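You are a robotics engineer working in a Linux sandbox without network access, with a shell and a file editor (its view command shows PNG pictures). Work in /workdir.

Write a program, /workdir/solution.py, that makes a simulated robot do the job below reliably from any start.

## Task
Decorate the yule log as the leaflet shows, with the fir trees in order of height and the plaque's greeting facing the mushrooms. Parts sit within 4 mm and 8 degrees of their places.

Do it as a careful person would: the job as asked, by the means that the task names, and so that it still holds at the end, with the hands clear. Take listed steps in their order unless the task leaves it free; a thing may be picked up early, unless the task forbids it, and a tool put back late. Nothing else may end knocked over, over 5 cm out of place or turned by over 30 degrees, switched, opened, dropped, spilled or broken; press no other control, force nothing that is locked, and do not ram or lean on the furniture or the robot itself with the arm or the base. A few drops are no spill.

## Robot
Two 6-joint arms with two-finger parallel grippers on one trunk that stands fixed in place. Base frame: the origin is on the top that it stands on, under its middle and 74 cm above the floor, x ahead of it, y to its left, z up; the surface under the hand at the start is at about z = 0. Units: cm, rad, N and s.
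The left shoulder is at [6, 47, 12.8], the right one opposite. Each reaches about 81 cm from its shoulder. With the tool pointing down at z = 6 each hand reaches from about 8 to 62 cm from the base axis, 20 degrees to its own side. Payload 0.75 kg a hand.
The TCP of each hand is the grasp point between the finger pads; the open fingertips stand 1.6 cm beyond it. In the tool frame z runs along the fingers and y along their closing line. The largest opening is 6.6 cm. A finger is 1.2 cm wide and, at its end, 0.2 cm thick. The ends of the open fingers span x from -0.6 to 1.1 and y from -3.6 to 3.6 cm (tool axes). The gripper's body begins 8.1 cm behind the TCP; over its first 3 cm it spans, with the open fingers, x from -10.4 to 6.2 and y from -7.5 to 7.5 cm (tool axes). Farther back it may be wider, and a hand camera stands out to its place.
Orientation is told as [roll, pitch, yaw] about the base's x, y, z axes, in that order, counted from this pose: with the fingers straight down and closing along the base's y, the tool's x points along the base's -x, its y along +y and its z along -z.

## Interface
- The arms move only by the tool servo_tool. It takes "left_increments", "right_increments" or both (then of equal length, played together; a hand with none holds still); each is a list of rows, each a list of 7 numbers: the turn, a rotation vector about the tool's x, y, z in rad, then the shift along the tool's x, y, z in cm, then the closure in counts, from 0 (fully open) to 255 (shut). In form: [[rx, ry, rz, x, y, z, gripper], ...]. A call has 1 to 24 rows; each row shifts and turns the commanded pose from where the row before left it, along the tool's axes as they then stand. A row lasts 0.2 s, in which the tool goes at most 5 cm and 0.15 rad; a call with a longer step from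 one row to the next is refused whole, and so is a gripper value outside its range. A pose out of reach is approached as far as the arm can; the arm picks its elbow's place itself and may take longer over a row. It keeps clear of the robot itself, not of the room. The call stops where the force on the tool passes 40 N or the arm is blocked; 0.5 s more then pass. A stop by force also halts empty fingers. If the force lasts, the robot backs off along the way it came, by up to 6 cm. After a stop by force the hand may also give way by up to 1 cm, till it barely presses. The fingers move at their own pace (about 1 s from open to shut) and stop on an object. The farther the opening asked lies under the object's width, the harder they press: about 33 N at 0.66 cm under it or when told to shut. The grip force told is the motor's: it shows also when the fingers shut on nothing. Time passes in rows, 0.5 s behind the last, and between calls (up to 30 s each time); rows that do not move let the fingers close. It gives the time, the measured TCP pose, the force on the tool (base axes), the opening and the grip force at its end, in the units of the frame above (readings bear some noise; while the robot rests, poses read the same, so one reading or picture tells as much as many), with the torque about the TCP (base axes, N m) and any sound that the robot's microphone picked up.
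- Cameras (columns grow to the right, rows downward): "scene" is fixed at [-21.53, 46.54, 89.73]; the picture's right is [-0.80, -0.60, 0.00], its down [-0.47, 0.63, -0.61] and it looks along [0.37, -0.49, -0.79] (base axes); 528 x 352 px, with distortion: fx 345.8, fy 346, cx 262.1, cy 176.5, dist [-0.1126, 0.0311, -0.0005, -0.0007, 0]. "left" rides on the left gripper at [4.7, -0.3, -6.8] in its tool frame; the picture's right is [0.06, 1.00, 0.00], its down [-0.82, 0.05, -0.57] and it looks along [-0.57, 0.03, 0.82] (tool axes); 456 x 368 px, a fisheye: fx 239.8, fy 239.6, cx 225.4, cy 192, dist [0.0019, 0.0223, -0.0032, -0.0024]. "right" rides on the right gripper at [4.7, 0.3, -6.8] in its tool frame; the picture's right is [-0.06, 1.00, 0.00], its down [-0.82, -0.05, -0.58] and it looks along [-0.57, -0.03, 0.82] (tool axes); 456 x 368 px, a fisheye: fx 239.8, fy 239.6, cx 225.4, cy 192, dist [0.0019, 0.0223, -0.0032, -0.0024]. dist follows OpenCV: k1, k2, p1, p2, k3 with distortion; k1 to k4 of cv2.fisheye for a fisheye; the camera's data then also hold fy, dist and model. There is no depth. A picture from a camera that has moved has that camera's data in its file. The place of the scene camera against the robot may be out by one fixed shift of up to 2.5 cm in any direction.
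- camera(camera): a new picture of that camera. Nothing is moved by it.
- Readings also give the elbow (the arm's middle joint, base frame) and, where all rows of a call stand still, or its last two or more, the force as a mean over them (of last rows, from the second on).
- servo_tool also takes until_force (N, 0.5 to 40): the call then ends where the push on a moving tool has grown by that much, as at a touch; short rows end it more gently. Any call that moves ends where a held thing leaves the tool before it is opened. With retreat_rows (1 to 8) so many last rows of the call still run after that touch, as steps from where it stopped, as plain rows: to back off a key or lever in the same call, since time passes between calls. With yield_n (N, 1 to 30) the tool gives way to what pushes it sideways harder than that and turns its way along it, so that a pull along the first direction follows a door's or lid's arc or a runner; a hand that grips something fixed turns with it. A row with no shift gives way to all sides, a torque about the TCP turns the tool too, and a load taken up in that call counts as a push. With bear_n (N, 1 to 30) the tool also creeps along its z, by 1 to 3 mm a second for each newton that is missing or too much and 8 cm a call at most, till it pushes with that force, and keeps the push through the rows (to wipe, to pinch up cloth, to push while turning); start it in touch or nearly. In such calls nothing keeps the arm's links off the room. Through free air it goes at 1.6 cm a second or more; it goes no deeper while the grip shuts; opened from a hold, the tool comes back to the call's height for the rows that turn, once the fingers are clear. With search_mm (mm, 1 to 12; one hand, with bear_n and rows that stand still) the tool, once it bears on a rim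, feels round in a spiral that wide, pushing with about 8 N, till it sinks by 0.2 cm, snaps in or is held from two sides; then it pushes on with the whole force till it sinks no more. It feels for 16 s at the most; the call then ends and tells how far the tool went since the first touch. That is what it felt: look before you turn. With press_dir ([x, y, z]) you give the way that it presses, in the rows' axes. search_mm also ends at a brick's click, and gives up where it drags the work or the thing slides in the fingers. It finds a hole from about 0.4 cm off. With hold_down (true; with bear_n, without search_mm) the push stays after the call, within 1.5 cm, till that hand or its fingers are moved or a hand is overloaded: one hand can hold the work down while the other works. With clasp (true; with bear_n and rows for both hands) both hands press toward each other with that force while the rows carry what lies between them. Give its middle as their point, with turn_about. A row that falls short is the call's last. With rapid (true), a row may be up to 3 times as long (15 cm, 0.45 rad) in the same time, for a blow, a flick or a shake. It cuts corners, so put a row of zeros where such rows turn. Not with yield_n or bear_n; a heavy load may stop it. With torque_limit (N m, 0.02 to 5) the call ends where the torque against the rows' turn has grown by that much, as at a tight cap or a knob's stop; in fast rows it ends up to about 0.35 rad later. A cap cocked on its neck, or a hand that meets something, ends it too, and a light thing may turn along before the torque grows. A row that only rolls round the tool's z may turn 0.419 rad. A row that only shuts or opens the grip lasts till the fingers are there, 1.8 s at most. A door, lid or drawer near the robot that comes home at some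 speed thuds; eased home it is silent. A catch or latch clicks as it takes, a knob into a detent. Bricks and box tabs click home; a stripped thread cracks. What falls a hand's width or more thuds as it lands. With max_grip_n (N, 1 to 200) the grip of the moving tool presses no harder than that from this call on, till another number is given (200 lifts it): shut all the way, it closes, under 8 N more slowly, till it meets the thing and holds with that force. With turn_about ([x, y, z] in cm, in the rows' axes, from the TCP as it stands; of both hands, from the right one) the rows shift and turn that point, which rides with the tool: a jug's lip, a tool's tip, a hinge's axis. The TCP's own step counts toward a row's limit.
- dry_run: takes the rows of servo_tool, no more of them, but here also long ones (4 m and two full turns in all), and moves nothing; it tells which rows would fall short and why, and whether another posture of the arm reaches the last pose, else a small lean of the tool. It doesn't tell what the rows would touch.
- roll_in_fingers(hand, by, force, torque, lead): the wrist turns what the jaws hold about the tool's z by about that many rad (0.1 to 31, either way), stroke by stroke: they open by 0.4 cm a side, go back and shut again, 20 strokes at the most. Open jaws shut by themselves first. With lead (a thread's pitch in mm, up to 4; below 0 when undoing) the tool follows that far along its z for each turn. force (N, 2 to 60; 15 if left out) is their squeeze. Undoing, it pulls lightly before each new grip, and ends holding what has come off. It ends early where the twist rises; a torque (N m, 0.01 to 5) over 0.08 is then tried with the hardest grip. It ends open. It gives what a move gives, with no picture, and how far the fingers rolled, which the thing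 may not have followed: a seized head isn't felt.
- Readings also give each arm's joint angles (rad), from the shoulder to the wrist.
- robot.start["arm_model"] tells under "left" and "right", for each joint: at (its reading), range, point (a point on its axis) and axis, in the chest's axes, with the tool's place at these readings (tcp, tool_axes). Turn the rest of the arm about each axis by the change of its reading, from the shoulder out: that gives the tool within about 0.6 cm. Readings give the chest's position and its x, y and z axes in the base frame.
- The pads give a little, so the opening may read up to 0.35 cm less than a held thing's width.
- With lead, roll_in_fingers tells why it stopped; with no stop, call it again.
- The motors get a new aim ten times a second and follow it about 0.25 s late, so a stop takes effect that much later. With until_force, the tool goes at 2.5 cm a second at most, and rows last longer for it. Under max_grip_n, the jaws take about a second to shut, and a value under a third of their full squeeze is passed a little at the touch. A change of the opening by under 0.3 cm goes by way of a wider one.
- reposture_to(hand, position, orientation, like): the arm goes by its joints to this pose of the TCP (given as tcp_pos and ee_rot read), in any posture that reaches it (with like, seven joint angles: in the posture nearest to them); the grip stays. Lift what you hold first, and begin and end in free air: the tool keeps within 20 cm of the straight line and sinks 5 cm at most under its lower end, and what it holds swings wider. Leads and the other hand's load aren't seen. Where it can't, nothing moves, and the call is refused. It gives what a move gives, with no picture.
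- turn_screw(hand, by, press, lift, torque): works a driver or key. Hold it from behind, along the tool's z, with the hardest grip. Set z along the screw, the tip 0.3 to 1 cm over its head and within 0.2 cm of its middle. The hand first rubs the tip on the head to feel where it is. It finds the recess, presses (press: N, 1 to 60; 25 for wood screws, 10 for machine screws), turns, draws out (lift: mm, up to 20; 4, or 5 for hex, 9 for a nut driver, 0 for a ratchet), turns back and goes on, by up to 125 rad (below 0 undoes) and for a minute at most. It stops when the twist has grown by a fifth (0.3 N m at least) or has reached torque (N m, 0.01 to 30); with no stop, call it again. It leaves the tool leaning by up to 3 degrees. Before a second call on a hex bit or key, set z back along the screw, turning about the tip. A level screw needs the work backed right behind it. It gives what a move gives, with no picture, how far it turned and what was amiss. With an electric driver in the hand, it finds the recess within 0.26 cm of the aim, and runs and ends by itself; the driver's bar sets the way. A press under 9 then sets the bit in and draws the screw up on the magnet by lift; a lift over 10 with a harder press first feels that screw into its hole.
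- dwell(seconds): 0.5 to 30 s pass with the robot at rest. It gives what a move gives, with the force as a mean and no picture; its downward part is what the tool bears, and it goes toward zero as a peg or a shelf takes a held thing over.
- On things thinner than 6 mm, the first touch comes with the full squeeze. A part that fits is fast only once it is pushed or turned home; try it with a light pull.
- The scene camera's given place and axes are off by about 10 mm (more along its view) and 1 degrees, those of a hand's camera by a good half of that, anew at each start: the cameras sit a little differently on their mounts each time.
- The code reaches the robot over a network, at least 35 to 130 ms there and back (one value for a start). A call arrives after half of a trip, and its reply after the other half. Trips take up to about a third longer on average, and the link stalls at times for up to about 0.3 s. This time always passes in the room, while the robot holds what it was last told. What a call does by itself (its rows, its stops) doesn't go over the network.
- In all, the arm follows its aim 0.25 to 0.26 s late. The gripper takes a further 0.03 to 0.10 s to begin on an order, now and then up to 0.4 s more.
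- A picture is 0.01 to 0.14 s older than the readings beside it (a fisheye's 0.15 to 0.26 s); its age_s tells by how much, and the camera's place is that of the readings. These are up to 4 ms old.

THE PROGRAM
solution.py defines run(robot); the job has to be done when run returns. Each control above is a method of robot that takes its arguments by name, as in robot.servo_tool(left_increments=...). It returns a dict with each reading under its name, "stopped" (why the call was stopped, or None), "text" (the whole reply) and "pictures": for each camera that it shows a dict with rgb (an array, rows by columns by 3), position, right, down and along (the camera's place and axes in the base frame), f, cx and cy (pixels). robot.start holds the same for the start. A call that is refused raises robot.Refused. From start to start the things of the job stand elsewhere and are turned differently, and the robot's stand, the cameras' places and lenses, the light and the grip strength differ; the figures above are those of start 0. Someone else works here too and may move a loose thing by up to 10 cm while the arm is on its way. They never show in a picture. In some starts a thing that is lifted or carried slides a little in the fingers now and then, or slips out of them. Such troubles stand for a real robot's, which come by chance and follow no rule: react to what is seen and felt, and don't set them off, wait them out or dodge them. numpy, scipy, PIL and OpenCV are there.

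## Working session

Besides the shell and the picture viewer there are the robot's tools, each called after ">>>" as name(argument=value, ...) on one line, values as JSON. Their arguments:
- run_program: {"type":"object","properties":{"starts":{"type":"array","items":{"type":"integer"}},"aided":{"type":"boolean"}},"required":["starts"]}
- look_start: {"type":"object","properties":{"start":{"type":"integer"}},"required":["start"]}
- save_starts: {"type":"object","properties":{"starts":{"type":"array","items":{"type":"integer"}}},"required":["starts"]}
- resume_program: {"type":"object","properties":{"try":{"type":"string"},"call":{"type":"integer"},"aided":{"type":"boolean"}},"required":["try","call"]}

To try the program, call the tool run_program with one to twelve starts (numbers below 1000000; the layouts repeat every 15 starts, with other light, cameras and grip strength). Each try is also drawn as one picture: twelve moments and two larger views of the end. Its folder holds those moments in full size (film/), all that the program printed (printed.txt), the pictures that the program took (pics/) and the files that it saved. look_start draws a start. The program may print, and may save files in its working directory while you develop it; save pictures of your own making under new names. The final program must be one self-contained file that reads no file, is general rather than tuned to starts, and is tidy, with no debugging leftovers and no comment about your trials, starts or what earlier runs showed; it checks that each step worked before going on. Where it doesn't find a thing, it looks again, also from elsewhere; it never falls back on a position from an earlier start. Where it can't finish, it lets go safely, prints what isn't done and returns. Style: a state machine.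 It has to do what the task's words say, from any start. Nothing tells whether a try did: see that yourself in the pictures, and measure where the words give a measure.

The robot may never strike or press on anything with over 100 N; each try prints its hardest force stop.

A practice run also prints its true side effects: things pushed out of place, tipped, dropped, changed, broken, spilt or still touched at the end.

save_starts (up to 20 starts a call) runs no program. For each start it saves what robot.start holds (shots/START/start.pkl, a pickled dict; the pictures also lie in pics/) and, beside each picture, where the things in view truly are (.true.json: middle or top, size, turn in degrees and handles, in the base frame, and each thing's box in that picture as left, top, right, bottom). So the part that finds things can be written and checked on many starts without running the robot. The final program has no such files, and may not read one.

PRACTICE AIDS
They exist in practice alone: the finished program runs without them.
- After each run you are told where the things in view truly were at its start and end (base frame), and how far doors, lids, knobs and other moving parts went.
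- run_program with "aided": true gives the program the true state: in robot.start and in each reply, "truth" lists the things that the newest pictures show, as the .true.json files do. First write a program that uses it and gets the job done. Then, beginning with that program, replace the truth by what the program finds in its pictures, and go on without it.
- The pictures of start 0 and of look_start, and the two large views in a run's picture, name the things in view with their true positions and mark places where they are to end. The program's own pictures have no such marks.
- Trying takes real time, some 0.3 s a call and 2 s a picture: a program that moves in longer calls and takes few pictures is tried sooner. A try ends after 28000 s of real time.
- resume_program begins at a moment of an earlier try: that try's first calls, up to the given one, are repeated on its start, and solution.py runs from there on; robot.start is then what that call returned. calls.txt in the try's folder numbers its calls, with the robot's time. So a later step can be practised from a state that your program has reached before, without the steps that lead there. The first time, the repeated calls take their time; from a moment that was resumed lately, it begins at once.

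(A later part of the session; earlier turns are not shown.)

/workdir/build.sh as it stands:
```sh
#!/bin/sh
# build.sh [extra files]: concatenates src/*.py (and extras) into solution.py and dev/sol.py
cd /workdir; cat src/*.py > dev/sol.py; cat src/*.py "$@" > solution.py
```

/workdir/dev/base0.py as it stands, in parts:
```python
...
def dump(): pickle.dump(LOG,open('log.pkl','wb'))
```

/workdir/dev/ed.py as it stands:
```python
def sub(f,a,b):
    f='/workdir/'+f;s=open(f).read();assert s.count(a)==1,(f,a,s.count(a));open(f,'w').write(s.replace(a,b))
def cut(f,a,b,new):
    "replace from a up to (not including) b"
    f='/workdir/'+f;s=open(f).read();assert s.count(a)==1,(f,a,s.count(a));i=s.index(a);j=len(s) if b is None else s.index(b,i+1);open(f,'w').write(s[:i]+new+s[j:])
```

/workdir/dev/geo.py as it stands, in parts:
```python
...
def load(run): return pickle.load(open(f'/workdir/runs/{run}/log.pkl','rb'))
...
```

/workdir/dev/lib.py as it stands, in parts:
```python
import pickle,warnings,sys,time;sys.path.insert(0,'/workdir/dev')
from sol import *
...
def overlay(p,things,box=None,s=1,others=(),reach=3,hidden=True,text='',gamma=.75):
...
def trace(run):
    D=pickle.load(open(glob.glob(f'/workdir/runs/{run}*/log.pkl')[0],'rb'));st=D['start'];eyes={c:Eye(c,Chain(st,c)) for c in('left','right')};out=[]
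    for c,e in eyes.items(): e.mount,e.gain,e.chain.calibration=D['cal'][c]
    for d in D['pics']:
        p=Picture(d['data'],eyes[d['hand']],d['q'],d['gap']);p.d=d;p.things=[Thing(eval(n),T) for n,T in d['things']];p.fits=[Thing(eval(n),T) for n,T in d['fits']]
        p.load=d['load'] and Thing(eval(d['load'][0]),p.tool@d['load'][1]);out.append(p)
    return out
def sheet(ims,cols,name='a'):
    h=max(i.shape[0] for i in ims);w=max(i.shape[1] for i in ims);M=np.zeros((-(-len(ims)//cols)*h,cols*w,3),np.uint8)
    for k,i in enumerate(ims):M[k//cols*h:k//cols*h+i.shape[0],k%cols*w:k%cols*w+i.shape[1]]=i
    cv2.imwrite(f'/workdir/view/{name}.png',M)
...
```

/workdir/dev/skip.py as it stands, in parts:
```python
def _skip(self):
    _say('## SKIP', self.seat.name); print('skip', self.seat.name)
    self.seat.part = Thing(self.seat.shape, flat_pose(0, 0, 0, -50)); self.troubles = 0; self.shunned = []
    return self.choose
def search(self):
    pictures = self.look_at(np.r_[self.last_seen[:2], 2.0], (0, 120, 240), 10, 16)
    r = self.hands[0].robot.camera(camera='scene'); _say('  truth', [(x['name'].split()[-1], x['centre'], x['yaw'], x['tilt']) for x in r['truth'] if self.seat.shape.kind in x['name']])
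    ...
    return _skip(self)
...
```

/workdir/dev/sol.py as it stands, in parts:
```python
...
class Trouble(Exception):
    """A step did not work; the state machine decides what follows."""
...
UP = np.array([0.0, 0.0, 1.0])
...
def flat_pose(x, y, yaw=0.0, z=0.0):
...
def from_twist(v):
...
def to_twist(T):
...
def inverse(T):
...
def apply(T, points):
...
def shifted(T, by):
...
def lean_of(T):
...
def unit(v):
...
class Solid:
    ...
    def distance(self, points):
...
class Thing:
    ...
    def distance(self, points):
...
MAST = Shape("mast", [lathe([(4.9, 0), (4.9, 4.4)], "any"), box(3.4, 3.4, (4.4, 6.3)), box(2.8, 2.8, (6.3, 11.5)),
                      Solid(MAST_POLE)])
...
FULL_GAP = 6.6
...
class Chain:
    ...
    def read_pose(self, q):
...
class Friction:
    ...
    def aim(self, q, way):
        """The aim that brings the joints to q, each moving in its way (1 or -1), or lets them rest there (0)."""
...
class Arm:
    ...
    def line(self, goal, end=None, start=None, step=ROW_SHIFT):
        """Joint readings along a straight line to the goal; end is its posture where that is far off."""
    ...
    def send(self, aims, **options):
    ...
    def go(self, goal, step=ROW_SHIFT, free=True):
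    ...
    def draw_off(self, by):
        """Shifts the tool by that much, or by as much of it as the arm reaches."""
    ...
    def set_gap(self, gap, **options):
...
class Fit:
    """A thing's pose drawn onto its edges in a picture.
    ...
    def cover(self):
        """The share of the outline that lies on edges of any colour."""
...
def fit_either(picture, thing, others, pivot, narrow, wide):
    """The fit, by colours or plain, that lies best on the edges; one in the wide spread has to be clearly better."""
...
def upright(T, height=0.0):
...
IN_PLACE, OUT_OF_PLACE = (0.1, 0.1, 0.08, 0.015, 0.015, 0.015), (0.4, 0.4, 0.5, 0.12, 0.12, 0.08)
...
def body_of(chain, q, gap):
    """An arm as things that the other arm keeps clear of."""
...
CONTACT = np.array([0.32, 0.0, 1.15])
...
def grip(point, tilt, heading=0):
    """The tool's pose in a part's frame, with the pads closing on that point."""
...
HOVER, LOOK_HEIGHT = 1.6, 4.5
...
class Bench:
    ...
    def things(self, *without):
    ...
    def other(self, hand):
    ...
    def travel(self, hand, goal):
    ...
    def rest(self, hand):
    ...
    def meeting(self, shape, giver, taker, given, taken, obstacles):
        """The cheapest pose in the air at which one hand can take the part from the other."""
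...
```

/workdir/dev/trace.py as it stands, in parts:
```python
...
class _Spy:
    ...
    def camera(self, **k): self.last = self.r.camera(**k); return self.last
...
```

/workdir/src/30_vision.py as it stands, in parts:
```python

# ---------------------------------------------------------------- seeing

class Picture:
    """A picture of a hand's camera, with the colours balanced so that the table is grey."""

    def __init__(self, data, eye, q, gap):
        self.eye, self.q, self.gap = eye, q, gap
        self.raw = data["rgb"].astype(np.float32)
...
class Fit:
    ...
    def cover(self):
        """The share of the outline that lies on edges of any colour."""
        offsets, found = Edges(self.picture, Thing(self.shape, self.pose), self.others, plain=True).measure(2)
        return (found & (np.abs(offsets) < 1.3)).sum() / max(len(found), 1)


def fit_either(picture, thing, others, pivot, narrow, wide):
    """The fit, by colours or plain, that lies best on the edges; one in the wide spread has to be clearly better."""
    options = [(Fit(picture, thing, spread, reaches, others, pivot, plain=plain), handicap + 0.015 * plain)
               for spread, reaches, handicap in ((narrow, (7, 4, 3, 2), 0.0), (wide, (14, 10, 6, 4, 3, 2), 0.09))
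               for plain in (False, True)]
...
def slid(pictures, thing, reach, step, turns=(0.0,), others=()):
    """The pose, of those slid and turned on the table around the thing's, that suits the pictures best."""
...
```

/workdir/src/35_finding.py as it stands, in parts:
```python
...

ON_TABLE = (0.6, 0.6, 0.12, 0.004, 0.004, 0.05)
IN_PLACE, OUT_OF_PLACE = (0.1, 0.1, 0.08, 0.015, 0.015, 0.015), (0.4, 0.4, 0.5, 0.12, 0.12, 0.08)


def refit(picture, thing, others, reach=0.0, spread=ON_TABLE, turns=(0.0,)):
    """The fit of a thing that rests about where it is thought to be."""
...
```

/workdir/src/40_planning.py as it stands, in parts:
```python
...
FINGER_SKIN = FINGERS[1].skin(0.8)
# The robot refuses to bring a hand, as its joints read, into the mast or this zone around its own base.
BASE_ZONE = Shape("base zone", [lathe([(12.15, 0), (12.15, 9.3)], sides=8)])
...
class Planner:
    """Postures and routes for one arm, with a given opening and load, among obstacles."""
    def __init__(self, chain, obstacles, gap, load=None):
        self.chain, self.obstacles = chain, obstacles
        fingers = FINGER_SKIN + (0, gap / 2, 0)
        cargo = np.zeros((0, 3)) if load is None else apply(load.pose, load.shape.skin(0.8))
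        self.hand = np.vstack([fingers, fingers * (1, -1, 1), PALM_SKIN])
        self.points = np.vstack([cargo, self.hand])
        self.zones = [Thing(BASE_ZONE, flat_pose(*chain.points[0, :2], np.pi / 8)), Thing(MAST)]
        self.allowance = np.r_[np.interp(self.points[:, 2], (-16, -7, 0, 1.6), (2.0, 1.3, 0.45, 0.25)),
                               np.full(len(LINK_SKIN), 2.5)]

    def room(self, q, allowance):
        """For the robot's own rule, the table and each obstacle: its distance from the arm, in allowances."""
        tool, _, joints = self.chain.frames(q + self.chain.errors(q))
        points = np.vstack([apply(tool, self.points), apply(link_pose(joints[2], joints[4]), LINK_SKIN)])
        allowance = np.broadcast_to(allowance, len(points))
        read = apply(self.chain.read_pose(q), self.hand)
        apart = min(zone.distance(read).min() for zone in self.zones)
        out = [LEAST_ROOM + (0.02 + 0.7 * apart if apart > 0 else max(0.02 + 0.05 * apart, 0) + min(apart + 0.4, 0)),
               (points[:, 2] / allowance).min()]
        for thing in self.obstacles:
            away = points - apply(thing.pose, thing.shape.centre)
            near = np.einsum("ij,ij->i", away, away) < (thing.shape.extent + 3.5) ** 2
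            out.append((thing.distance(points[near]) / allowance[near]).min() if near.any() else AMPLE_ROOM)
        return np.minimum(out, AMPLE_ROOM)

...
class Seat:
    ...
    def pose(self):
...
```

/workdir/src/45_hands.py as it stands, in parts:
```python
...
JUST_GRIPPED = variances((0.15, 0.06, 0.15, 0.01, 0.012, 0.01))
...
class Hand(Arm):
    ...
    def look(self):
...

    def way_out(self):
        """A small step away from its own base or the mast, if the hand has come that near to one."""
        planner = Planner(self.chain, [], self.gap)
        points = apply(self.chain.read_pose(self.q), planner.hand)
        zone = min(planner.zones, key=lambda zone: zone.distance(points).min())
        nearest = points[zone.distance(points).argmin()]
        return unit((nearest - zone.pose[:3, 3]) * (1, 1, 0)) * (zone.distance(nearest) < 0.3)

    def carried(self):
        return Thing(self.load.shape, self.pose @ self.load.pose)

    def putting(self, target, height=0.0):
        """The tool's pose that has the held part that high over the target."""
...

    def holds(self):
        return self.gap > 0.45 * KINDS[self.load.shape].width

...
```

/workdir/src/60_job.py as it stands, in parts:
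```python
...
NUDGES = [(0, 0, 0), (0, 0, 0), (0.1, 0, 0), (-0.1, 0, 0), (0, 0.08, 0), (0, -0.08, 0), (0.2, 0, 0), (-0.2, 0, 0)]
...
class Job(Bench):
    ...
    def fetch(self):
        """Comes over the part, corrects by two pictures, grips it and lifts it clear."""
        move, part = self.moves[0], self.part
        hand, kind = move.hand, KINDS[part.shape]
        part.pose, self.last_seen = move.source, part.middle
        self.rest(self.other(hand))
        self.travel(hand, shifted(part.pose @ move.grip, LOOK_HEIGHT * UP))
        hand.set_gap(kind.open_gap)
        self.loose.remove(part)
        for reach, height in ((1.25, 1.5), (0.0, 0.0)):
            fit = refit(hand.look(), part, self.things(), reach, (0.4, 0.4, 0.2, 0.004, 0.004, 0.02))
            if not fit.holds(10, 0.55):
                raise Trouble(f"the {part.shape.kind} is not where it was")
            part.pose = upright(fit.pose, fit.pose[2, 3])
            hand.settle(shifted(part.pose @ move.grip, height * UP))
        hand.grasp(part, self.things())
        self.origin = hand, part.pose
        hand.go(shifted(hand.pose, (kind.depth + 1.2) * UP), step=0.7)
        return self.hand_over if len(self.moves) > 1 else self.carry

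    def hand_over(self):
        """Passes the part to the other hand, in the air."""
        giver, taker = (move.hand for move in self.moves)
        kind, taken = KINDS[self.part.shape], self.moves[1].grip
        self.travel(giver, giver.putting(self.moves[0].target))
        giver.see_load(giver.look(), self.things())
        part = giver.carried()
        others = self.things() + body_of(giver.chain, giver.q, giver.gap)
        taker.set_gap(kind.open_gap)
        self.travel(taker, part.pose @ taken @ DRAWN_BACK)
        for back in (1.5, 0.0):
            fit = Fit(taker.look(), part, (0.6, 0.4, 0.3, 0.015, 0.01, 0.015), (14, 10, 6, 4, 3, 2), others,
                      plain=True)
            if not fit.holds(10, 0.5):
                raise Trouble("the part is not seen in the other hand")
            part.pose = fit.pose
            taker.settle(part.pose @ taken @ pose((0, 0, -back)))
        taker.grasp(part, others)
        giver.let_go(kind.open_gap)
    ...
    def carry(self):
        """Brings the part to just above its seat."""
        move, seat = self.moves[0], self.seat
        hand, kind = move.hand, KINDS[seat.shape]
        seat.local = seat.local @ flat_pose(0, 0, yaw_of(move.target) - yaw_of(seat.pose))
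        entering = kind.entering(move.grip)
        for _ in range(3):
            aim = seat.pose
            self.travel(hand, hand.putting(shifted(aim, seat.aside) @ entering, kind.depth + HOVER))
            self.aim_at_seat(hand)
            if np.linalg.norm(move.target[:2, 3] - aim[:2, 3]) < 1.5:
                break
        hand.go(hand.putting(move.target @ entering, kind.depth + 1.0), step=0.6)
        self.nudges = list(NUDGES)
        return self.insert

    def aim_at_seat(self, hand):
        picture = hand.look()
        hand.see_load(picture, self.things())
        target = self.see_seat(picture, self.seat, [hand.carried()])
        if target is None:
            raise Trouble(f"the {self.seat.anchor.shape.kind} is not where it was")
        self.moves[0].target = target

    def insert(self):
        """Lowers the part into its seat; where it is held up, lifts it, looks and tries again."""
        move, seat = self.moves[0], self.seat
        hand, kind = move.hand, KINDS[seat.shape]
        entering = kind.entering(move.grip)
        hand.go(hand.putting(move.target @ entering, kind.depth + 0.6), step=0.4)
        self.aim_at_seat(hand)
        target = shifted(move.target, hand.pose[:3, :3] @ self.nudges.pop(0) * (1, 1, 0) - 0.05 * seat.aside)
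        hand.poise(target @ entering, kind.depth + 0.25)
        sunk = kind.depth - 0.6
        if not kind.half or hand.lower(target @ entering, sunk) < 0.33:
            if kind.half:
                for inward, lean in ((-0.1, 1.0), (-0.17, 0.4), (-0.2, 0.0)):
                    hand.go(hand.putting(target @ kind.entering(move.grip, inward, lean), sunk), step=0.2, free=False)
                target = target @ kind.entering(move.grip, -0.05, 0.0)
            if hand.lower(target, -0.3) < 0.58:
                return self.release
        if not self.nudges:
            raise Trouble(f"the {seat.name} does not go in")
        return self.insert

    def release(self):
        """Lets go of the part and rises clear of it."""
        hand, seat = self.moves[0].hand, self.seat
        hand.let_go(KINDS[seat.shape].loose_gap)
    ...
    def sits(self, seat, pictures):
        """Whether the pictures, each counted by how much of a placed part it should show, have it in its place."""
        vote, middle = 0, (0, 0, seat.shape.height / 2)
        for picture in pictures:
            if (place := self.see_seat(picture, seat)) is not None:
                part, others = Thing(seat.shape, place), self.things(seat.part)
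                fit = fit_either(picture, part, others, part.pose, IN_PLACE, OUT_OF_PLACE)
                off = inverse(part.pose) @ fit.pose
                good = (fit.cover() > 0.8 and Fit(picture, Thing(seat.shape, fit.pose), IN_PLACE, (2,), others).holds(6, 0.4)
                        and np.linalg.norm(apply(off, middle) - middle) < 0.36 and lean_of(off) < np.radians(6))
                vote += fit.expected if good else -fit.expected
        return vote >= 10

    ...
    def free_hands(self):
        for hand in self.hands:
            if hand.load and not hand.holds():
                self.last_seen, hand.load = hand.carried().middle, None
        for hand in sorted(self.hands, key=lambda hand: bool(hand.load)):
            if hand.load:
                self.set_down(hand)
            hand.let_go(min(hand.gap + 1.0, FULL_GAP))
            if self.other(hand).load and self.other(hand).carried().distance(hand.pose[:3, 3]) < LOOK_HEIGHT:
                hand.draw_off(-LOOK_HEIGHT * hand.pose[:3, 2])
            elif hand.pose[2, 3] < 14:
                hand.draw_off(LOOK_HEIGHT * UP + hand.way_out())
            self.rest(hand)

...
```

>>> resume_program(try="020_start55", call=337, aided=true)

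```text
start 55: the program ran to its end; ended at 730 s after 19 calls; force stops 0; side effects: none; picture: runs/022_start55/film.png
truly, at the start (base frame, cm): chocolate end plate middle [16.1, 32.0, 4.6], turned -90.0 degrees; chocolate end plate middle [16.1, 26.5, 4.6], turned -90.0 degrees; greeting plaque middle [16.2, 21.0, 2.7], turned 0.0 degrees; tall fir tree middle [19.9, -32.5, 4.8], turned 90.0 degrees; medium fir tree middle [19.8, -39.1, 4.3], turned 90.0 degrees; small fir tree middle [19.9, -25.9, 3.9], turned 90.0 degrees; mushroom stem middle [5.8, 31.3, 1.7], turned 111.0 degrees; mushroom cap middle [2.1, -17.8, 0.9], turned 110.0 degrees; mushroom stem middle [1.1, 18.9, 1.7], turned 78.0 degrees; mushroom cap middle [2.4, -30.3, 0.9], turned 60.0 degrees; mushroom stem middle [2.0, 8.3, 1.7], turned 123.0 degrees; mushroom cap middle [11.1, -34.8, 0.9], turned 94.0 degrees; yule log leaflet middle [35.4, 1.6, 14.5], turned -90.0 degrees; yule log middle [16.5, -2.2, 3.8], turned -90.0 degrees; chocolate rack middle [16.1, 26.5, 0.9], turned -90.0 degrees; tree block middle [19.9, -32.5, 1.5], turned -90.0 degrees
truly, at the end (base frame, cm): chocolate end plate middle [19.2, -15.0, 4.8], turned -90.0 degrees; chocolate end plate middle [19.0, 10.6, 4.8], turned -90.0 degrees; greeting plaque middle [19.2, -9.5, 8.5], turned -90.0 degrees; tall fir tree middle [19.1, 7.1, 9.4], turned -89.0 degrees; medium fir tree middle [19.1, 2.0, 8.9], turned -50.0 degrees; small fir tree middle [19.1, -2.5, 8.5], turned 39.0 degrees; mushroom stem middle [11.5, 6.2, 2.5], turned -27.0 degrees; mushroom cap middle [2.1, -17.8, 0.9], turned 110.0 degrees; mushroom stem middle [11.2, 0.2, 2.5], turned -162.0 degrees; mushroom cap middle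 [2.4, -30.3, 0.9], turned 60.0 degrees; mushroom stem middle [2.0, 8.3, 1.7], turned 123.0 degrees; mushroom cap middle [11.1, -34.8, 0.9], turned 94.0 degrees; yule log middle [16.5, -2.2, 3.8], turned -90.0 degrees; chocolate rack middle [16.1, 26.5, 0.9], turned -90.0 degrees; tree block middle [19.9, -32.5, 1.5], turned -90.0 degrees; yule log leaflet middle [35.4, 1.6, 14.5], turned -90.0 degrees
[1.35 7.53 3.74] [ 1.851  0.154  2.146 -0.616  0.589  1.193]
([0, 0, 0, 0, 0, 0], array([ 0.004,  0.015, -0.066])) ok
([0, -1, 0, 0, 0, 0], array([-0.035, -0.12 ,  0.559])) row 1 (row 1: the arm would meet the robot's body; short by 0.6 cm and 0.017 rad; no clear posture rea
([0, 1, 0, 0, 0, 0], array([ 0.046,  0.159, -0.689])) ok
(0, -0.6, 0) row 1 (row 1: the arm would meet the robot's body; short by 0.6 cm and 0.0 rad; no clear posture reach
(0, -1, 0) row 1 (row 1: the arm would meet the robot's body; short by 1.0 cm and 0.0 rad; no clear posture reach
(0.6, 0, 0) ok
(1, 0, 0) ok
(-0.6, 0, 0) ok
(-1, 0, 0) ok
(0, -0.4, 0.5) row 1 (row 1: the arm would meet the robot's body; short by 0.7 cm and 0.0 rad; no clear posture reach
(0, -0.4, 1.5) row 1 (row 1: the arm would meet the robot's body; short by 1.6 cm and 0.0 rad; no clear posture reach
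('turn', 0, -1) ok
('turn', 0, 1) ok
('turn', 1, -1) ok
('turn', 1, 1) ok
('turn', 2, -1) ok
('turn', 2, 1) ok
the left arm was stopped: out of reach
[1.36 7.55 3.72]
time: 729.7
left_tcp_pos: [1.47, 8.31, 4.06]
left_ee_rot: [0.045, -0.459, -1.143]
left_wrist_force: [-2.1, -12.2, -5.8]
left_moment: [-0.28, 0.11, -0.15]
left_finger_gap: 4.24
left_grip_force: 0.0
lef [1.47, 8.31, 4.06]
```

```bash
cd /workdir; grep -n "==\|pic \|fit plate\|=>\|!!" runs/020_start52/trace.txt | sed -n 1,75p | cut -c1-170
```

```text
1:== survey  cpu 0 t 0
2:== choose  cpu 28 t 82.4
3:== fetch right end plate cpu 29 t 82.4
6:  pic 18 left tcp [20.2  31.36 13.21] gap 2.83 believed [16.58 31.61  4.6 ] truth plate [17.4, 31.7, 4.6] yaw -93.0 tilt 0
7:    fit plate 75/75 mm [-3.75  0.4   0.65] deg [ 0.08 -0.1   0.42]
10:  pic 19 left tcp [20.09 31.36 10.26] gap 2.83 believed [16.45 31.55  4.66] truth plate [17.4, 31.7, 4.6] yaw -93.0 tilt 0
11:    fit plate 84/88 mm [ 0.77 -0.22 -0.32] deg [ 0.12  0.02 -0.07]
13:  pic 20 left tcp [20.04 31.4   8.68] gap 0.49 believed [16.36 31.57  4.58] truth plate [17.4, 31.7, 4.6] yaw -93.0 tilt 0
14:    fit plate 60/63 mm [-0.52  0.06 -0.33] deg [-0.22 -0.19  0.11]
15:    fit plate 60/63 mm [-0.53  0.06 -0.34] deg [-0.22 -0.21  0.1 ]
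16:    fit plate 60/63 mm [-0.52  0.05 -0.35] deg [-0.22 -0.24  0.12]
17:    fit plate 60/63 mm [-0.52  0.06 -0.35] deg [-0.22 -0.25  0.11]
19:== hand_over right end plate cpu 29 t 126.5
21:  pic 21 left tcp [17.08 -1.6  18.7 ] gap 0.49 believed [15.25 -4.76 14.63] truth plate [16.2, -4.4, 14.2] yaw -30.0 tilt 5
22:    fit plate 66/84 mm [-0.03  0.05  0.14] deg [-0.38 -0.03 -0.04]
23:    fit plate 74/84 mm [-0.14  0.09  0.31] deg [-0.36 -0.03 -0.06]
24:    fit plate 65/84 mm [-0.06  0.07  0.13] deg [-0.4  -0.2  -0.06]
25:    fit plate 74/84 mm [-0.12  0.1   0.1 ] deg [-0.36 -0.58 -0.07]
27:  pic 22 right tcp [ 12.51 -10.17  22.9 ] gap 2.81 believed [16.38 31.57  4.63] truth rack [17.4, 31.7, 0.9] yaw -93.0 tilt 0
28:    fit plate 78/103 mm [-2.97  0.66 -3.59] deg [ 0.1   0.03 -0.42]
33:  pic 23 right tcp [13.14 -8.16 19.64] gap 2.81 believed [16.38 31.57  4.63] truth rack [17.4, 31.7, 0.9] yaw -93.0 tilt 0
34:    fit plate 93/117 mm [-0.75 -0.66  0.86] deg [-0.42 -0.1  -0.02]
39:  pic 24 right tcp [13.71 -7.29 18.65] gap 0.47 believed [15.39 -4.45 14.39] truth plate [16.1, -4.3, 14.3] yaw -31.0 tilt 5
40:    fit plate 79/107 mm [-0.18  0.15 -0.62] deg [0.21 0.3  0.24]
41:    fit plate 89/107 mm [-0.18  0.15 -0.6 ] deg [0.2  0.28 0.27]
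42:    fit plate 79/105 mm [-1.18  0.07 -1.48] deg [0.12 1.43 0.39]
43:    fit plate 93/105 mm [-1.19  0.06 -1.47] deg [0.1  1.43 0.45]
47:== carry right end plate cpu 31 t 164.9
49:  pic 25 right tcp [ 14.19 -16.25  11.67] gap 0.47 believed [ 17.87 -16.26   7.83] truth plate [18.4, -16.1, 7.6] yaw -90.0 tilt 11 onlog [  1.9 -13.9   7.6]
50:    fit plate 77/107 mm [-0.22 -0.01  0.15] deg [ 0.05 -0.04  0.18]
51:    fit plate 97/107 mm [-0.23 -0.    0.15] deg [ 0.1  -0.04  0.13]
52:    fit plate 75/106 mm [-1.89 -0.1  -0.84] deg [0.01 1.58 0.33]
53:    fit plate 99/106 mm [-1.9  -0.1  -0.77] deg [0.06 1.55 0.29]
55:    => onlog [  1.95 -13.85   7.75] lean 6.6
57:== insert right end plate cpu 33 t 174.6
59:  pic 26 right tcp [ 14.69 -15.28  11.01] gap 0.47 believed [ 18.41 -15.29   7.18] truth plate [18.9, -15.1, 7.0] yaw -90.0 tilt 11 onlog [  2.4 -12.9   7. ]
60:    fit plate 58/77 mm [-0.13 -0.    0.09] deg [-0.07  0.02 -0.12]
61:    fit plate 67/77 mm [-0.17 -0.01  0.06] deg [-0.11  0.05 -0.1 ]
62:    fit plate 61/77 mm [-1.56 -0.02 -1.  ] deg [-0.15  1.59 -0.12]
63:    fit plate 71/77 mm [-1.54 -0.05 -0.99] deg [-0.26  1.57 -0.06]
65:    => onlog [  2.44 -12.88   7.11] lean 6.8
81:== insert right end plate cpu 34 t 206.2
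83:  pic 27 right tcp [ 14.66 -15.22  10.93] gap 0.47 believed [ 18.41 -15.25   7.11] truth plate [19.2, -15.1, 7.2] yaw -90.0 tilt 16 onlog [  2.7 -12.9   7.2]
84:    fit plate 30/77 mm [-0.06  0.06 -0.05] deg [-0.08  0.    0.16]
85:    fit plate 39/77 mm [-0.06  0.06 -0.05] deg [-0.09  0.    0.15]
86:    fit plate 57/74 mm [-4.04 -0.1  -2.73] deg [-0.16 -0.69 -0.06]
87:    fit plate 63/75 mm [-4.03 -0.07 -2.72] deg [-0.12 -0.71 -0.11]
89:    => onlog [  2.58 -12.86   7.54] lean 7.6
104:== insert right end plate cpu 34 t 236.3
106:  pic 28 right tcp [ 14.52 -15.28  10.74] gap 0.47 believed [ 18.37 -15.29   7.38] truth plate [19.0, -15.1, 7.0] yaw -90.0 tilt 16 onlog [  2.5 -12.9   7. ]
107:    fit plate 59/74 mm [-0.07 -0.01  0.14] deg [-0.19 -0.28 -0.06]
108:    fit plate 67/74 mm [-0.07 -0.02  0.14] deg [-0.34 -0.28 -0.01]
109:    fit plate 63/75 mm [-0.07 -0.04  0.38] deg [-0.29 -0.54 -0.08]
110:    fit plate 70/75 mm [-0.07 -0.07  0.37] deg [-0.43 -0.53 -0.01]
112:    => onlog [  2.42 -12.91   7.3 ] lean 7.1
124:== insert right end plate cpu 35 t 260.9
126:  pic 29 right tcp [ 14.51 -15.14  10.5 ] gap 0.47 believed [ 18.36 -15.17   7.11] truth plate [18.9, -15.0, 6.7] yaw -90.0 tilt 15 onlog [  2.4 -12.8   6.7]
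127:    fit plate 60/74 mm [-0.05 -0.09  0.01] deg [-0.08  0.02 -0.13]
128:    fit plate 71/74 mm [-0.06 -0.08  0.01] deg [-0.04  0.02 -0.15]
129:    fit plate 60/74 mm [-0.06 -0.09  0.04] deg [-0.1   0.02 -0.14]
130:    fit plate 69/74 mm [-0.1  -0.08  0.  ] deg [-0.04  0.07 -0.17]
132:    => onlog [  2.36 -12.83   7.02] lean 6.6
147:== insert right end plate cpu 36 t 290.8
149:  pic 30 right tcp [ 14.46 -15.11  10.62] gap 0.47 believed [ 18.34 -15.14   7.27] truth plate [18.9, -15.0, 6.9] yaw -91.0 tilt 16 onlog [  2.4 -12.8   6.9]
150:    fit plate 54/74 mm [-0.09  0.03 -0.07] deg [-0.06 -0.15 -0.08]
151:    fit plate 64/74 mm [-0.09  0.03 -0.08] deg [ 0.18 -0.15 -0.18]
152:    fit plate 58/74 mm [ 0.03  0.04 -0.16] deg [-0.07 -0.36 -0.1 ]
153:    fit plate 65/74 mm [-1.47  0.03 -1.84] deg [ 0.11  1.53 -0.11]
155:    => onlog [  2.34 -12.8    7.19] lean 7.3
170:== insert right end plate cpu 36 t 320.5
172:  pic 31 right tcp [ 14.5  -15.1   10.55] gap 0.47 believed [ 18.36 -15.11   7.19] truth plate [19.0, -15.0, 6.8] yaw -90.0 tilt 16 onlog [  2.5 -12.8   6.8]
173:    fit plate 57/74 mm [-0.07 -0.04 -0.02] deg [-0.05 -0.17 -0.1 ]
174:    fit plate 65/74 mm [-0.07 -0.05 -0.02] deg [ 0.03 -0.17 -0.14]
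175:    fit plate 61/74 mm [ 0.05 -0.03  0.02] deg [-0.07 -0.4  -0.13]
176:    fit plate 70/74 mm [ 0.08 -0.04  0.07] deg [ 0.04 -0.44 -0.16]
```

```bash
cd /workdir/dev; cat > /tmp/e1.py <<'E'
import sys;sys.path.insert(0,'/workdir/dev')
from ed import *
# zones with margins, escape
sub('src/40_planning.py',"""        self.zones = [Thing(BASE_ZONE, flat_pose(*chain.points[0, :2], np.pi / 8)), Thing(MAST)]
""","""        self.zones = [(Thing(BASE_ZONE, flat_pose(*chain.points[0, :2], np.pi / 8)), 0.0), (Thing(MAST), 0.9)]
""")
sub('src/40_planning.py',"apart = min(zone.distance(read).min() for zone in self.zones)","apart = min(zone.distance(read).min() - margin for zone, margin in self.zones)")
sub('src/40_planning.py',"# The robot refuses to bring a hand, as its joints read, into the mast or this zone around its own base.","# The robot refuses to bring a hand, as its joints read, near the mast or into this zone around its own base.")
cut('src/45_hands.py',"    def way_out(self):","    def carried(self):",'''    def back_off(self):
        """Rises clear; near its own base or the mast it first steps away, as the robot may refuse any other move."""
        planner = Planner(self.chain, [], self.gap)
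        points = apply(self.chain.read_pose(self.q), planner.hand)
        for zone, margin in planner.zones:
            nearest = points[zone.distance(points).argmin()]
            step = 0.8 * unit((nearest - zone.pose[:3, 3]) * (1, 1, 0)) + 1.5 * UP
            if zone.distance(nearest) < margin + 1.5 and (path := self.line(shifted(self.pose, step))):
                self.send([self.friction.aim(path[-1], np.sign(path[-1] - self.q))])
        self.draw_off(LOOK_HEIGHT * UP)

''')
sub('src/60_job.py',"hand.draw_off(LOOK_HEIGHT * UP + hand.way_out())","hand.back_off()")
E
python3 /tmp/e1.py; cd ..; ./build.sh; cd dev
cat > f5.py <<'E'
# offline replay of the fetch pictures: colour fit against fit_either
from lib import *
out=[]
for run in sorted(glob.glob('/workdir/runs/020_start*')+glob.glob('/workdir/runs/019_start*')):
    P=trace(run.split('/')[-1]);
    for n,p in enumerate(P):
        if p.d['state']!='fetch' or p.load or not p.fits: continue
        t=p.fits[0];k=t.shape.kind
        sp=(0.4, 0.4, 0.2, 0.004, 0.004, 0.02)
        t0=Thing(t.shape,shifted(upright(t.pose,t.pose[2,3]),np.random.default_rng(n).normal(0,.07,3)))
        a=Fit(p,t0,sp,(6,4,3,2),p.things);b=fit_either(p,t0,p.things,None,sp,sp)
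        c=Fit(p,Thing(t.shape,b.pose),IN_PLACE,(2,),p.things)
        tr=min(p.d['truth'],key=lambda x:np.linalg.norm(np.array(x['centre'])-t.middle));off=np.linalg.norm(np.array(tr['centre'])-t.middle)
        out.append((run[-2:],n,k,a.share,a.cover(),a.holds(10,.55),b.cover(),c.share,c.matched,np.linalg.norm(a.pose[:3,3]-b.pose[:3,3]),off,k in tr['name']))
pickle.dump(out,open('F5.pkl','wb'))
E
time python3 f5.py; python3 - <<'E'
import pickle,numpy as np
np.set_printoptions(precision=2,suppress=True)
O=pickle.load(open('/workdir/dev/F5.pkl','rb'))
for k in ('plate','plaque','tree','stem','cap'):
    R=np.array([o[3:] for o in O if o[2]==k and o[-1] and o[-2]<2],float)
    print(k,len(R),'fails',(R[:,2]==0).sum(),'share',np.percentile(R[:,0],[0,5,50]),'cover a',np.percentile(R[:,1],[0,5,50]),'cover b',np.percentile(R[:,3],[0,5,50]),'share c',np.percentile(R[:,4],[0,5,50]),'diff',np.percentile(R[:,6],[50,95,100]))
for o in O:
    if not(o[-1] and o[-2]<2) or not o[5]: print(o[:3],np.array(o[3:],float))
E
```

```text
plate 98 fails 0 share [0.71 0.81 0.95] cover a [0.79 0.86 0.97] cover b [0.85 0.87 0.96] share c [0.73 0.84 0.96] diff [0.   0.02 0.26]
plaque 50 fails 0 share [0.57 0.75 0.92] cover a [0.68 0.74 0.98] cover b [0.89 0.93 0.99] share c [0.71 0.74 0.94] diff [0.   0.49 1.02]
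tree 154 fails 5 share [0.4  0.57 0.84] cover a [0.65 0.83 0.97] cover b [0.77 0.91 0.97] share c [0.39 0.52 0.85] diff [0.01 0.21 0.43]
stem 141 fails 0 share [0.67 0.83 0.94] cover a [0.78 0.86 0.94] cover b [0.8  0.85 0.95] share c [0.64 0.85 0.95] diff [0.01 0.03 0.06]
cap 134 fails 0 share [0.79 0.88 0.96] cover a [0.87 0.92 0.98] cover b [0.89 0.92 0.98] share c [0.79 0.89 0.97] diff [0.01 0.02 0.09]
('44', 41, 'tree') [ 0.49  0.78  0.    0.96  0.39 39.    0.21  0.53  1.  ]
('45', 41, 'tree') [ 0.54  0.78  0.    0.99  0.59 59.    0.18  0.65  1.  ]
('45', 94, 'cap') [ 0.    0.    0.    0.    0.    0.    0.   10.57  1.  ]
('52', 59, 'tree') [ 0.49  0.75  0.    0.91  0.45 33.    0.43  1.16  1.  ]
('52', 64, 'tree') [ 0.42  0.75  0.    0.93  0.42 31.    0.3   1.14  1.  ]
('52', 122, 'plate') [ 0.1   0.19  0.    0.44  0.25 24.    0.55  4.29  0.  ]
('56', 73, 'stem') [0.   0.09 0.   0.17 0.   0.   0.23 8.23 1.  ]
('57', 60, 'stem') [0.   0.06 0.   0.06 0.   0.   0.   4.52 1.  ]
('58', 90, 'cap') [0.   0.07 0.   0.11 0.   0.   0.34 3.87 1.  ]
('60', 47, 'tree') [ 0.4   0.65  0.    0.77  0.49 43.    0.22  0.33  1.  ]
real	2m49.889s
user	2m45.323s
sys	0m2.345s
```

```bash
cd /workdir/dev; cat > f6.py <<'E'
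from lib import *
O=pickle.load(open('F5.pkl','rb'));ims=[]
C=[o for o in O if o[2]=='plaque' and o[9]>.15]+[o for o in O if o[2]=='tree' and o[9]>.28][:2]
for o in C[:6]:
    run=[r for r in glob.glob('/workdir/runs/0[12][90]_start*') if r[-2:]==o[0] and r.split('/')[-1][:3] in('019','020')][0].split('/')[-1]
    p=trace(run)[o[1]];t=p.fits[0];sp=(0.4, 0.4, 0.2, 0.004, 0.004, 0.02)
    t0=Thing(t.shape,shifted(upright(t.pose,t.pose[2,3]),np.random.default_rng(o[1]).normal(0,.07,3)))
    a=Fit(p,t0,sp,(6,4,3,2),p.things);b=fit_either(p,t0,p.things,None,sp,sp)
    print(o[:3],np.array(o[3:],float),'stored',t.pose[:3,3],'a',a.pose[:3,3],'b',b.pose[:3,3])
    for f in(a,b): ims.append(overlay(p,[Thing(t.shape,f.pose)],(t.middle,60,75),2,others=p.things,text=f'{o[0]}/{o[1]}'))
sheet(ims,6)
E
python3 f6.py
```

```text
('60', 59, 'plaque') [ 0.8   0.68  1.    1.    0.97 62.    0.68  0.91  1.  ] stored [25.7  26.3   1.15] a [25.92 26.44  1.33] b [26.12 26.65  0.72]
('60', 60, 'plaque') [ 0.79  0.79  1.    0.99  0.96 66.    0.29  0.47  1.  ] stored [26.   26.52  0.92] a [26.1  26.6   0.73] b [26.27 26.77  0.57]
('61', 54, 'plaque') [ 0.75  0.74  1.    1.    0.92 61.    1.02  1.57  1.  ] stored [28.31 24.96  0.82] a [28.1  24.86  1.22] b [28.88 25.14  0.64]
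('61', 55, 'plaque') [ 0.75  0.82  1.    0.99  0.94 65.    0.65  1.41  1.  ] stored [28.49 24.98  0.84] a [28.52 24.99  0.83] b [29.08 25.18  0.56]
('52', 59, 'tree') [ 0.49  0.75  0.    0.91  0.45 33.    0.43  1.16  1.  ] stored [ 17.51 -24.53   0.37] a [ 17.51 -24.51   0.35] b [ 17.64 -24.8    0.63]
('52', 64, 'tree') [ 0.42  0.75  0.    0.93  0.42 31.    0.3   1.14  1.  ] stored [ 17.46 -24.81   0.55] a [ 17.35 -24.72   0.43] b [ 17.54 -24.86   0.62]
```

View /workdir/view/a.png

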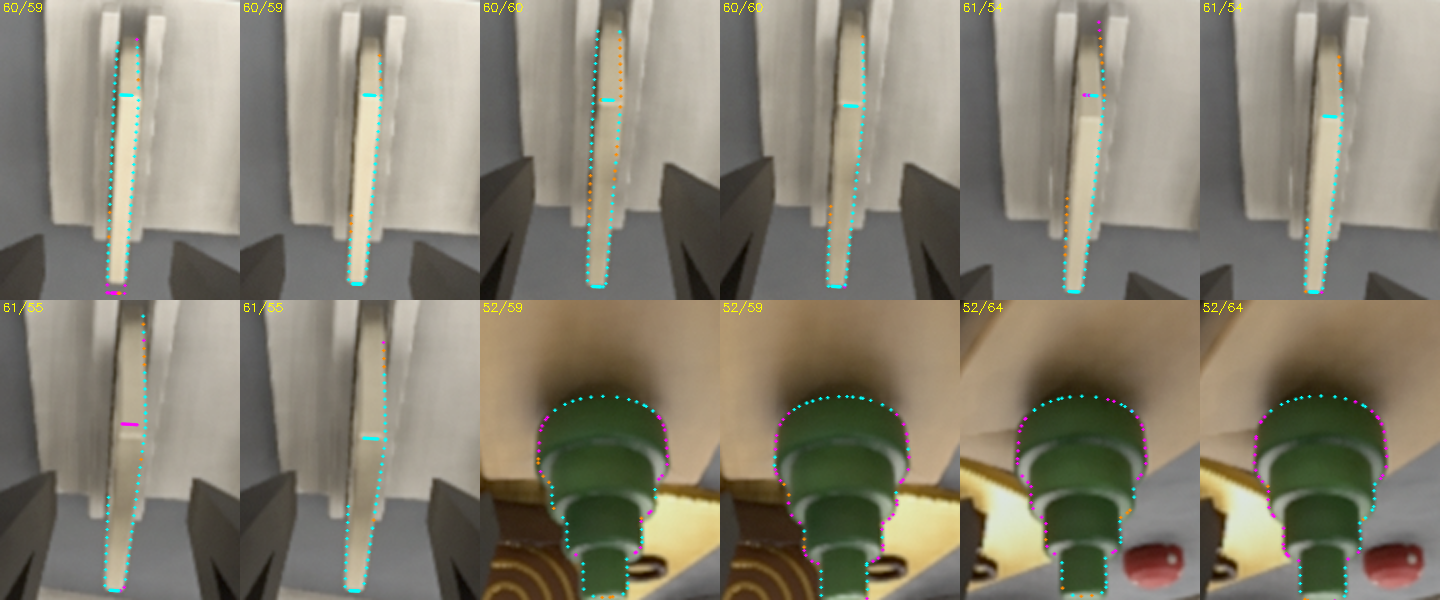

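```bash
cd /workdir/dev; cat > /tmp/e2.py <<'E'
import sys;sys.path.insert(0,'/workdir/dev')
from ed import *
sub('src/30_vision.py','''        return (found & (np.abs(offsets) < 1.3)).sum() / max(len(found), 1)
''','''        return (found & (np.abs(offsets) < 1.3)).sum() / max(len(found), 1)

    def confirmed(self, cover):
        """Whether that share of the outline lies on edges, and enough of those have the thing's colour."""
        coloured = Fit(self.picture, Thing(self.shape, self.pose), IN_PLACE, (2,), self.others)
        return self.cover() > cover and coloured.holds(6, 0.4)
''')
sub('src/30_vision.py','''# ---------------------------------------------------------------- seeing
''','''# ---------------------------------------------------------------- seeing

# How far a thing may be from where it is thought to be: three shifts and three turns.
ON_TABLE, IN_VIEW = (0.6, 0.6, 0.12, 0.004, 0.004, 0.05), (0.4, 0.4, 0.2, 0.004, 0.004, 0.02)
IN_PLACE, OUT_OF_PLACE = (0.1, 0.1, 0.08, 0.015, 0.015, 0.015), (0.4, 0.4, 0.5, 0.12, 0.12, 0.08)

''')
sub('src/35_finding.py','''ON_TABLE = (0.6, 0.6, 0.12, 0.004, 0.004, 0.05)
IN_PLACE, OUT_OF_PLACE = (0.1, 0.1, 0.08, 0.015, 0.015, 0.015), (0.4, 0.4, 0.5, 0.12, 0.12, 0.08)


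''','')
sub('src/60_job.py','''                good = (fit.cover() > 0.8 and Fit(picture, Thing(seat.shape, fit.pose), IN_PLACE, (2,), others).holds(6, 0.4)
                        and np.linalg.norm(apply(off, middle) - middle) < 0.36 and lean_of(off) < np.radians(6))
''','''                good = fit.confirmed(0.8) and np.linalg.norm(apply(off, middle) - middle) < 0.36 and lean_of(off) < 0.105
''')
sub('src/60_job.py','''            fit = refit(hand.look(), part, self.things(), reach, (0.4, 0.4, 0.2, 0.004, 0.004, 0.02))
            if not fit.holds(10, 0.55):
''','''            picture = hand.look()
            if reach:
                part.pose = slid([picture], part, reach, 0.25, others=self.things())[0]
            fit = fit_either(picture, part, self.things(), part.pose, IN_VIEW, IN_VIEW)
            if not fit.confirmed(0.7):
''')
sub('src/60_job.py','''        hand.go(shifted(hand.pose, (kind.depth + 1.2) * UP), step=0.7)
        return self.hand_over if len(self.moves) > 1 else self.carry
''','''        hand.go(shifted(hand.pose, (kind.depth + 1.2) * UP), step=0.7)
        self.nudges = list(NUDGES)
        if len(self.moves) > 1:
            return self.show if kind.half else self.hand_over
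        return self.carry

    def show(self):
        """Holds a flat part up for the other hand's camera: only its face tells whether it has turned in the fingers."""
        hand, shape = self.moves[0].hand, self.part.shape
        viewer = self.other(hand)
        views = [grip((0, 0, shape.height / 2), 45, heading) @ pose((0, 0, -9)) for heading in (90, -90)]
        _, at, view = min(((*self.meeting(shape, hand, viewer, inverse(hand.load.pose), view, self.things()), view)
                           for view in views), key=lambda option: option[0])
        if at is not None:
            self.travel(hand, hand.putting(at))
            viewer.set_gap(FULL_GAP)
            self.travel(viewer, at @ view)
            hand.see_face(viewer.look(), self.things())
            self.rest(viewer)
        return self.hand_over if len(self.moves) > 1 else self.carry
''')
sub('src/60_job.py','''        hand.go(hand.putting(move.target @ entering, kind.depth + 1.0), step=0.6)
        self.nudges = list(NUDGES)
''','''        hand.go(hand.putting(move.target @ entering, kind.depth + 1.0), step=0.6)
''')
sub('src/60_job.py','''            raise Trouble(f"the {seat.name} does not go in")
        return self.insert
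''','''            raise Trouble(f"the {seat.name} does not go in")
        if kind.half and len(self.nudges) % 3 == 1:
            hand.go(hand.putting(move.target @ entering, kind.depth + HOVER), step=0.6)
            return self.show
        return self.insert
''')
sub('src/45_hands.py','''    def holds(self):
        return self.gap''','''    def see_face(self, picture, others):
        """Takes up how a held flat part lies in its own plane, from a picture of the other hand's camera."""
        pivot, others = self.pose @ pose(CONTACT), [*others, *body_of(self.chain, self.q, self.gap)]
        local = inverse(pivot) @ self.carried().pose
        fit = max((Fit(picture, Thing(self.load.shape, pivot @ pose(turn=(0, turn, 0)) @ local),
                       (0.5, 0.2, 0.5, 0.015, 0.1, 0.015), (14, 10, 6, 4, 3, 2), others, pivot, plain=plain)
                   for turn in np.radians([0, -8, 8, -16, 16]) for plain in (False, True)), key=Fit.cover)
        if fit.confirmed(0.7):
            twist = to_twist(inverse(pivot) @ fit.pose @ inverse(local)) * (1, 0, 1, 0, 1, 0)
            self.load.pose, self.doubt = pose(CONTACT) @ from_twist(twist) @ local, JUST_GRIPPED

    def holds(self):
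        return self.gap''')
E
python3 /tmp/e2.py; cd ..; ./build.sh dev/trace.py dev/skip.py; python3 -c "import solution"
```

```text
(no output)
```

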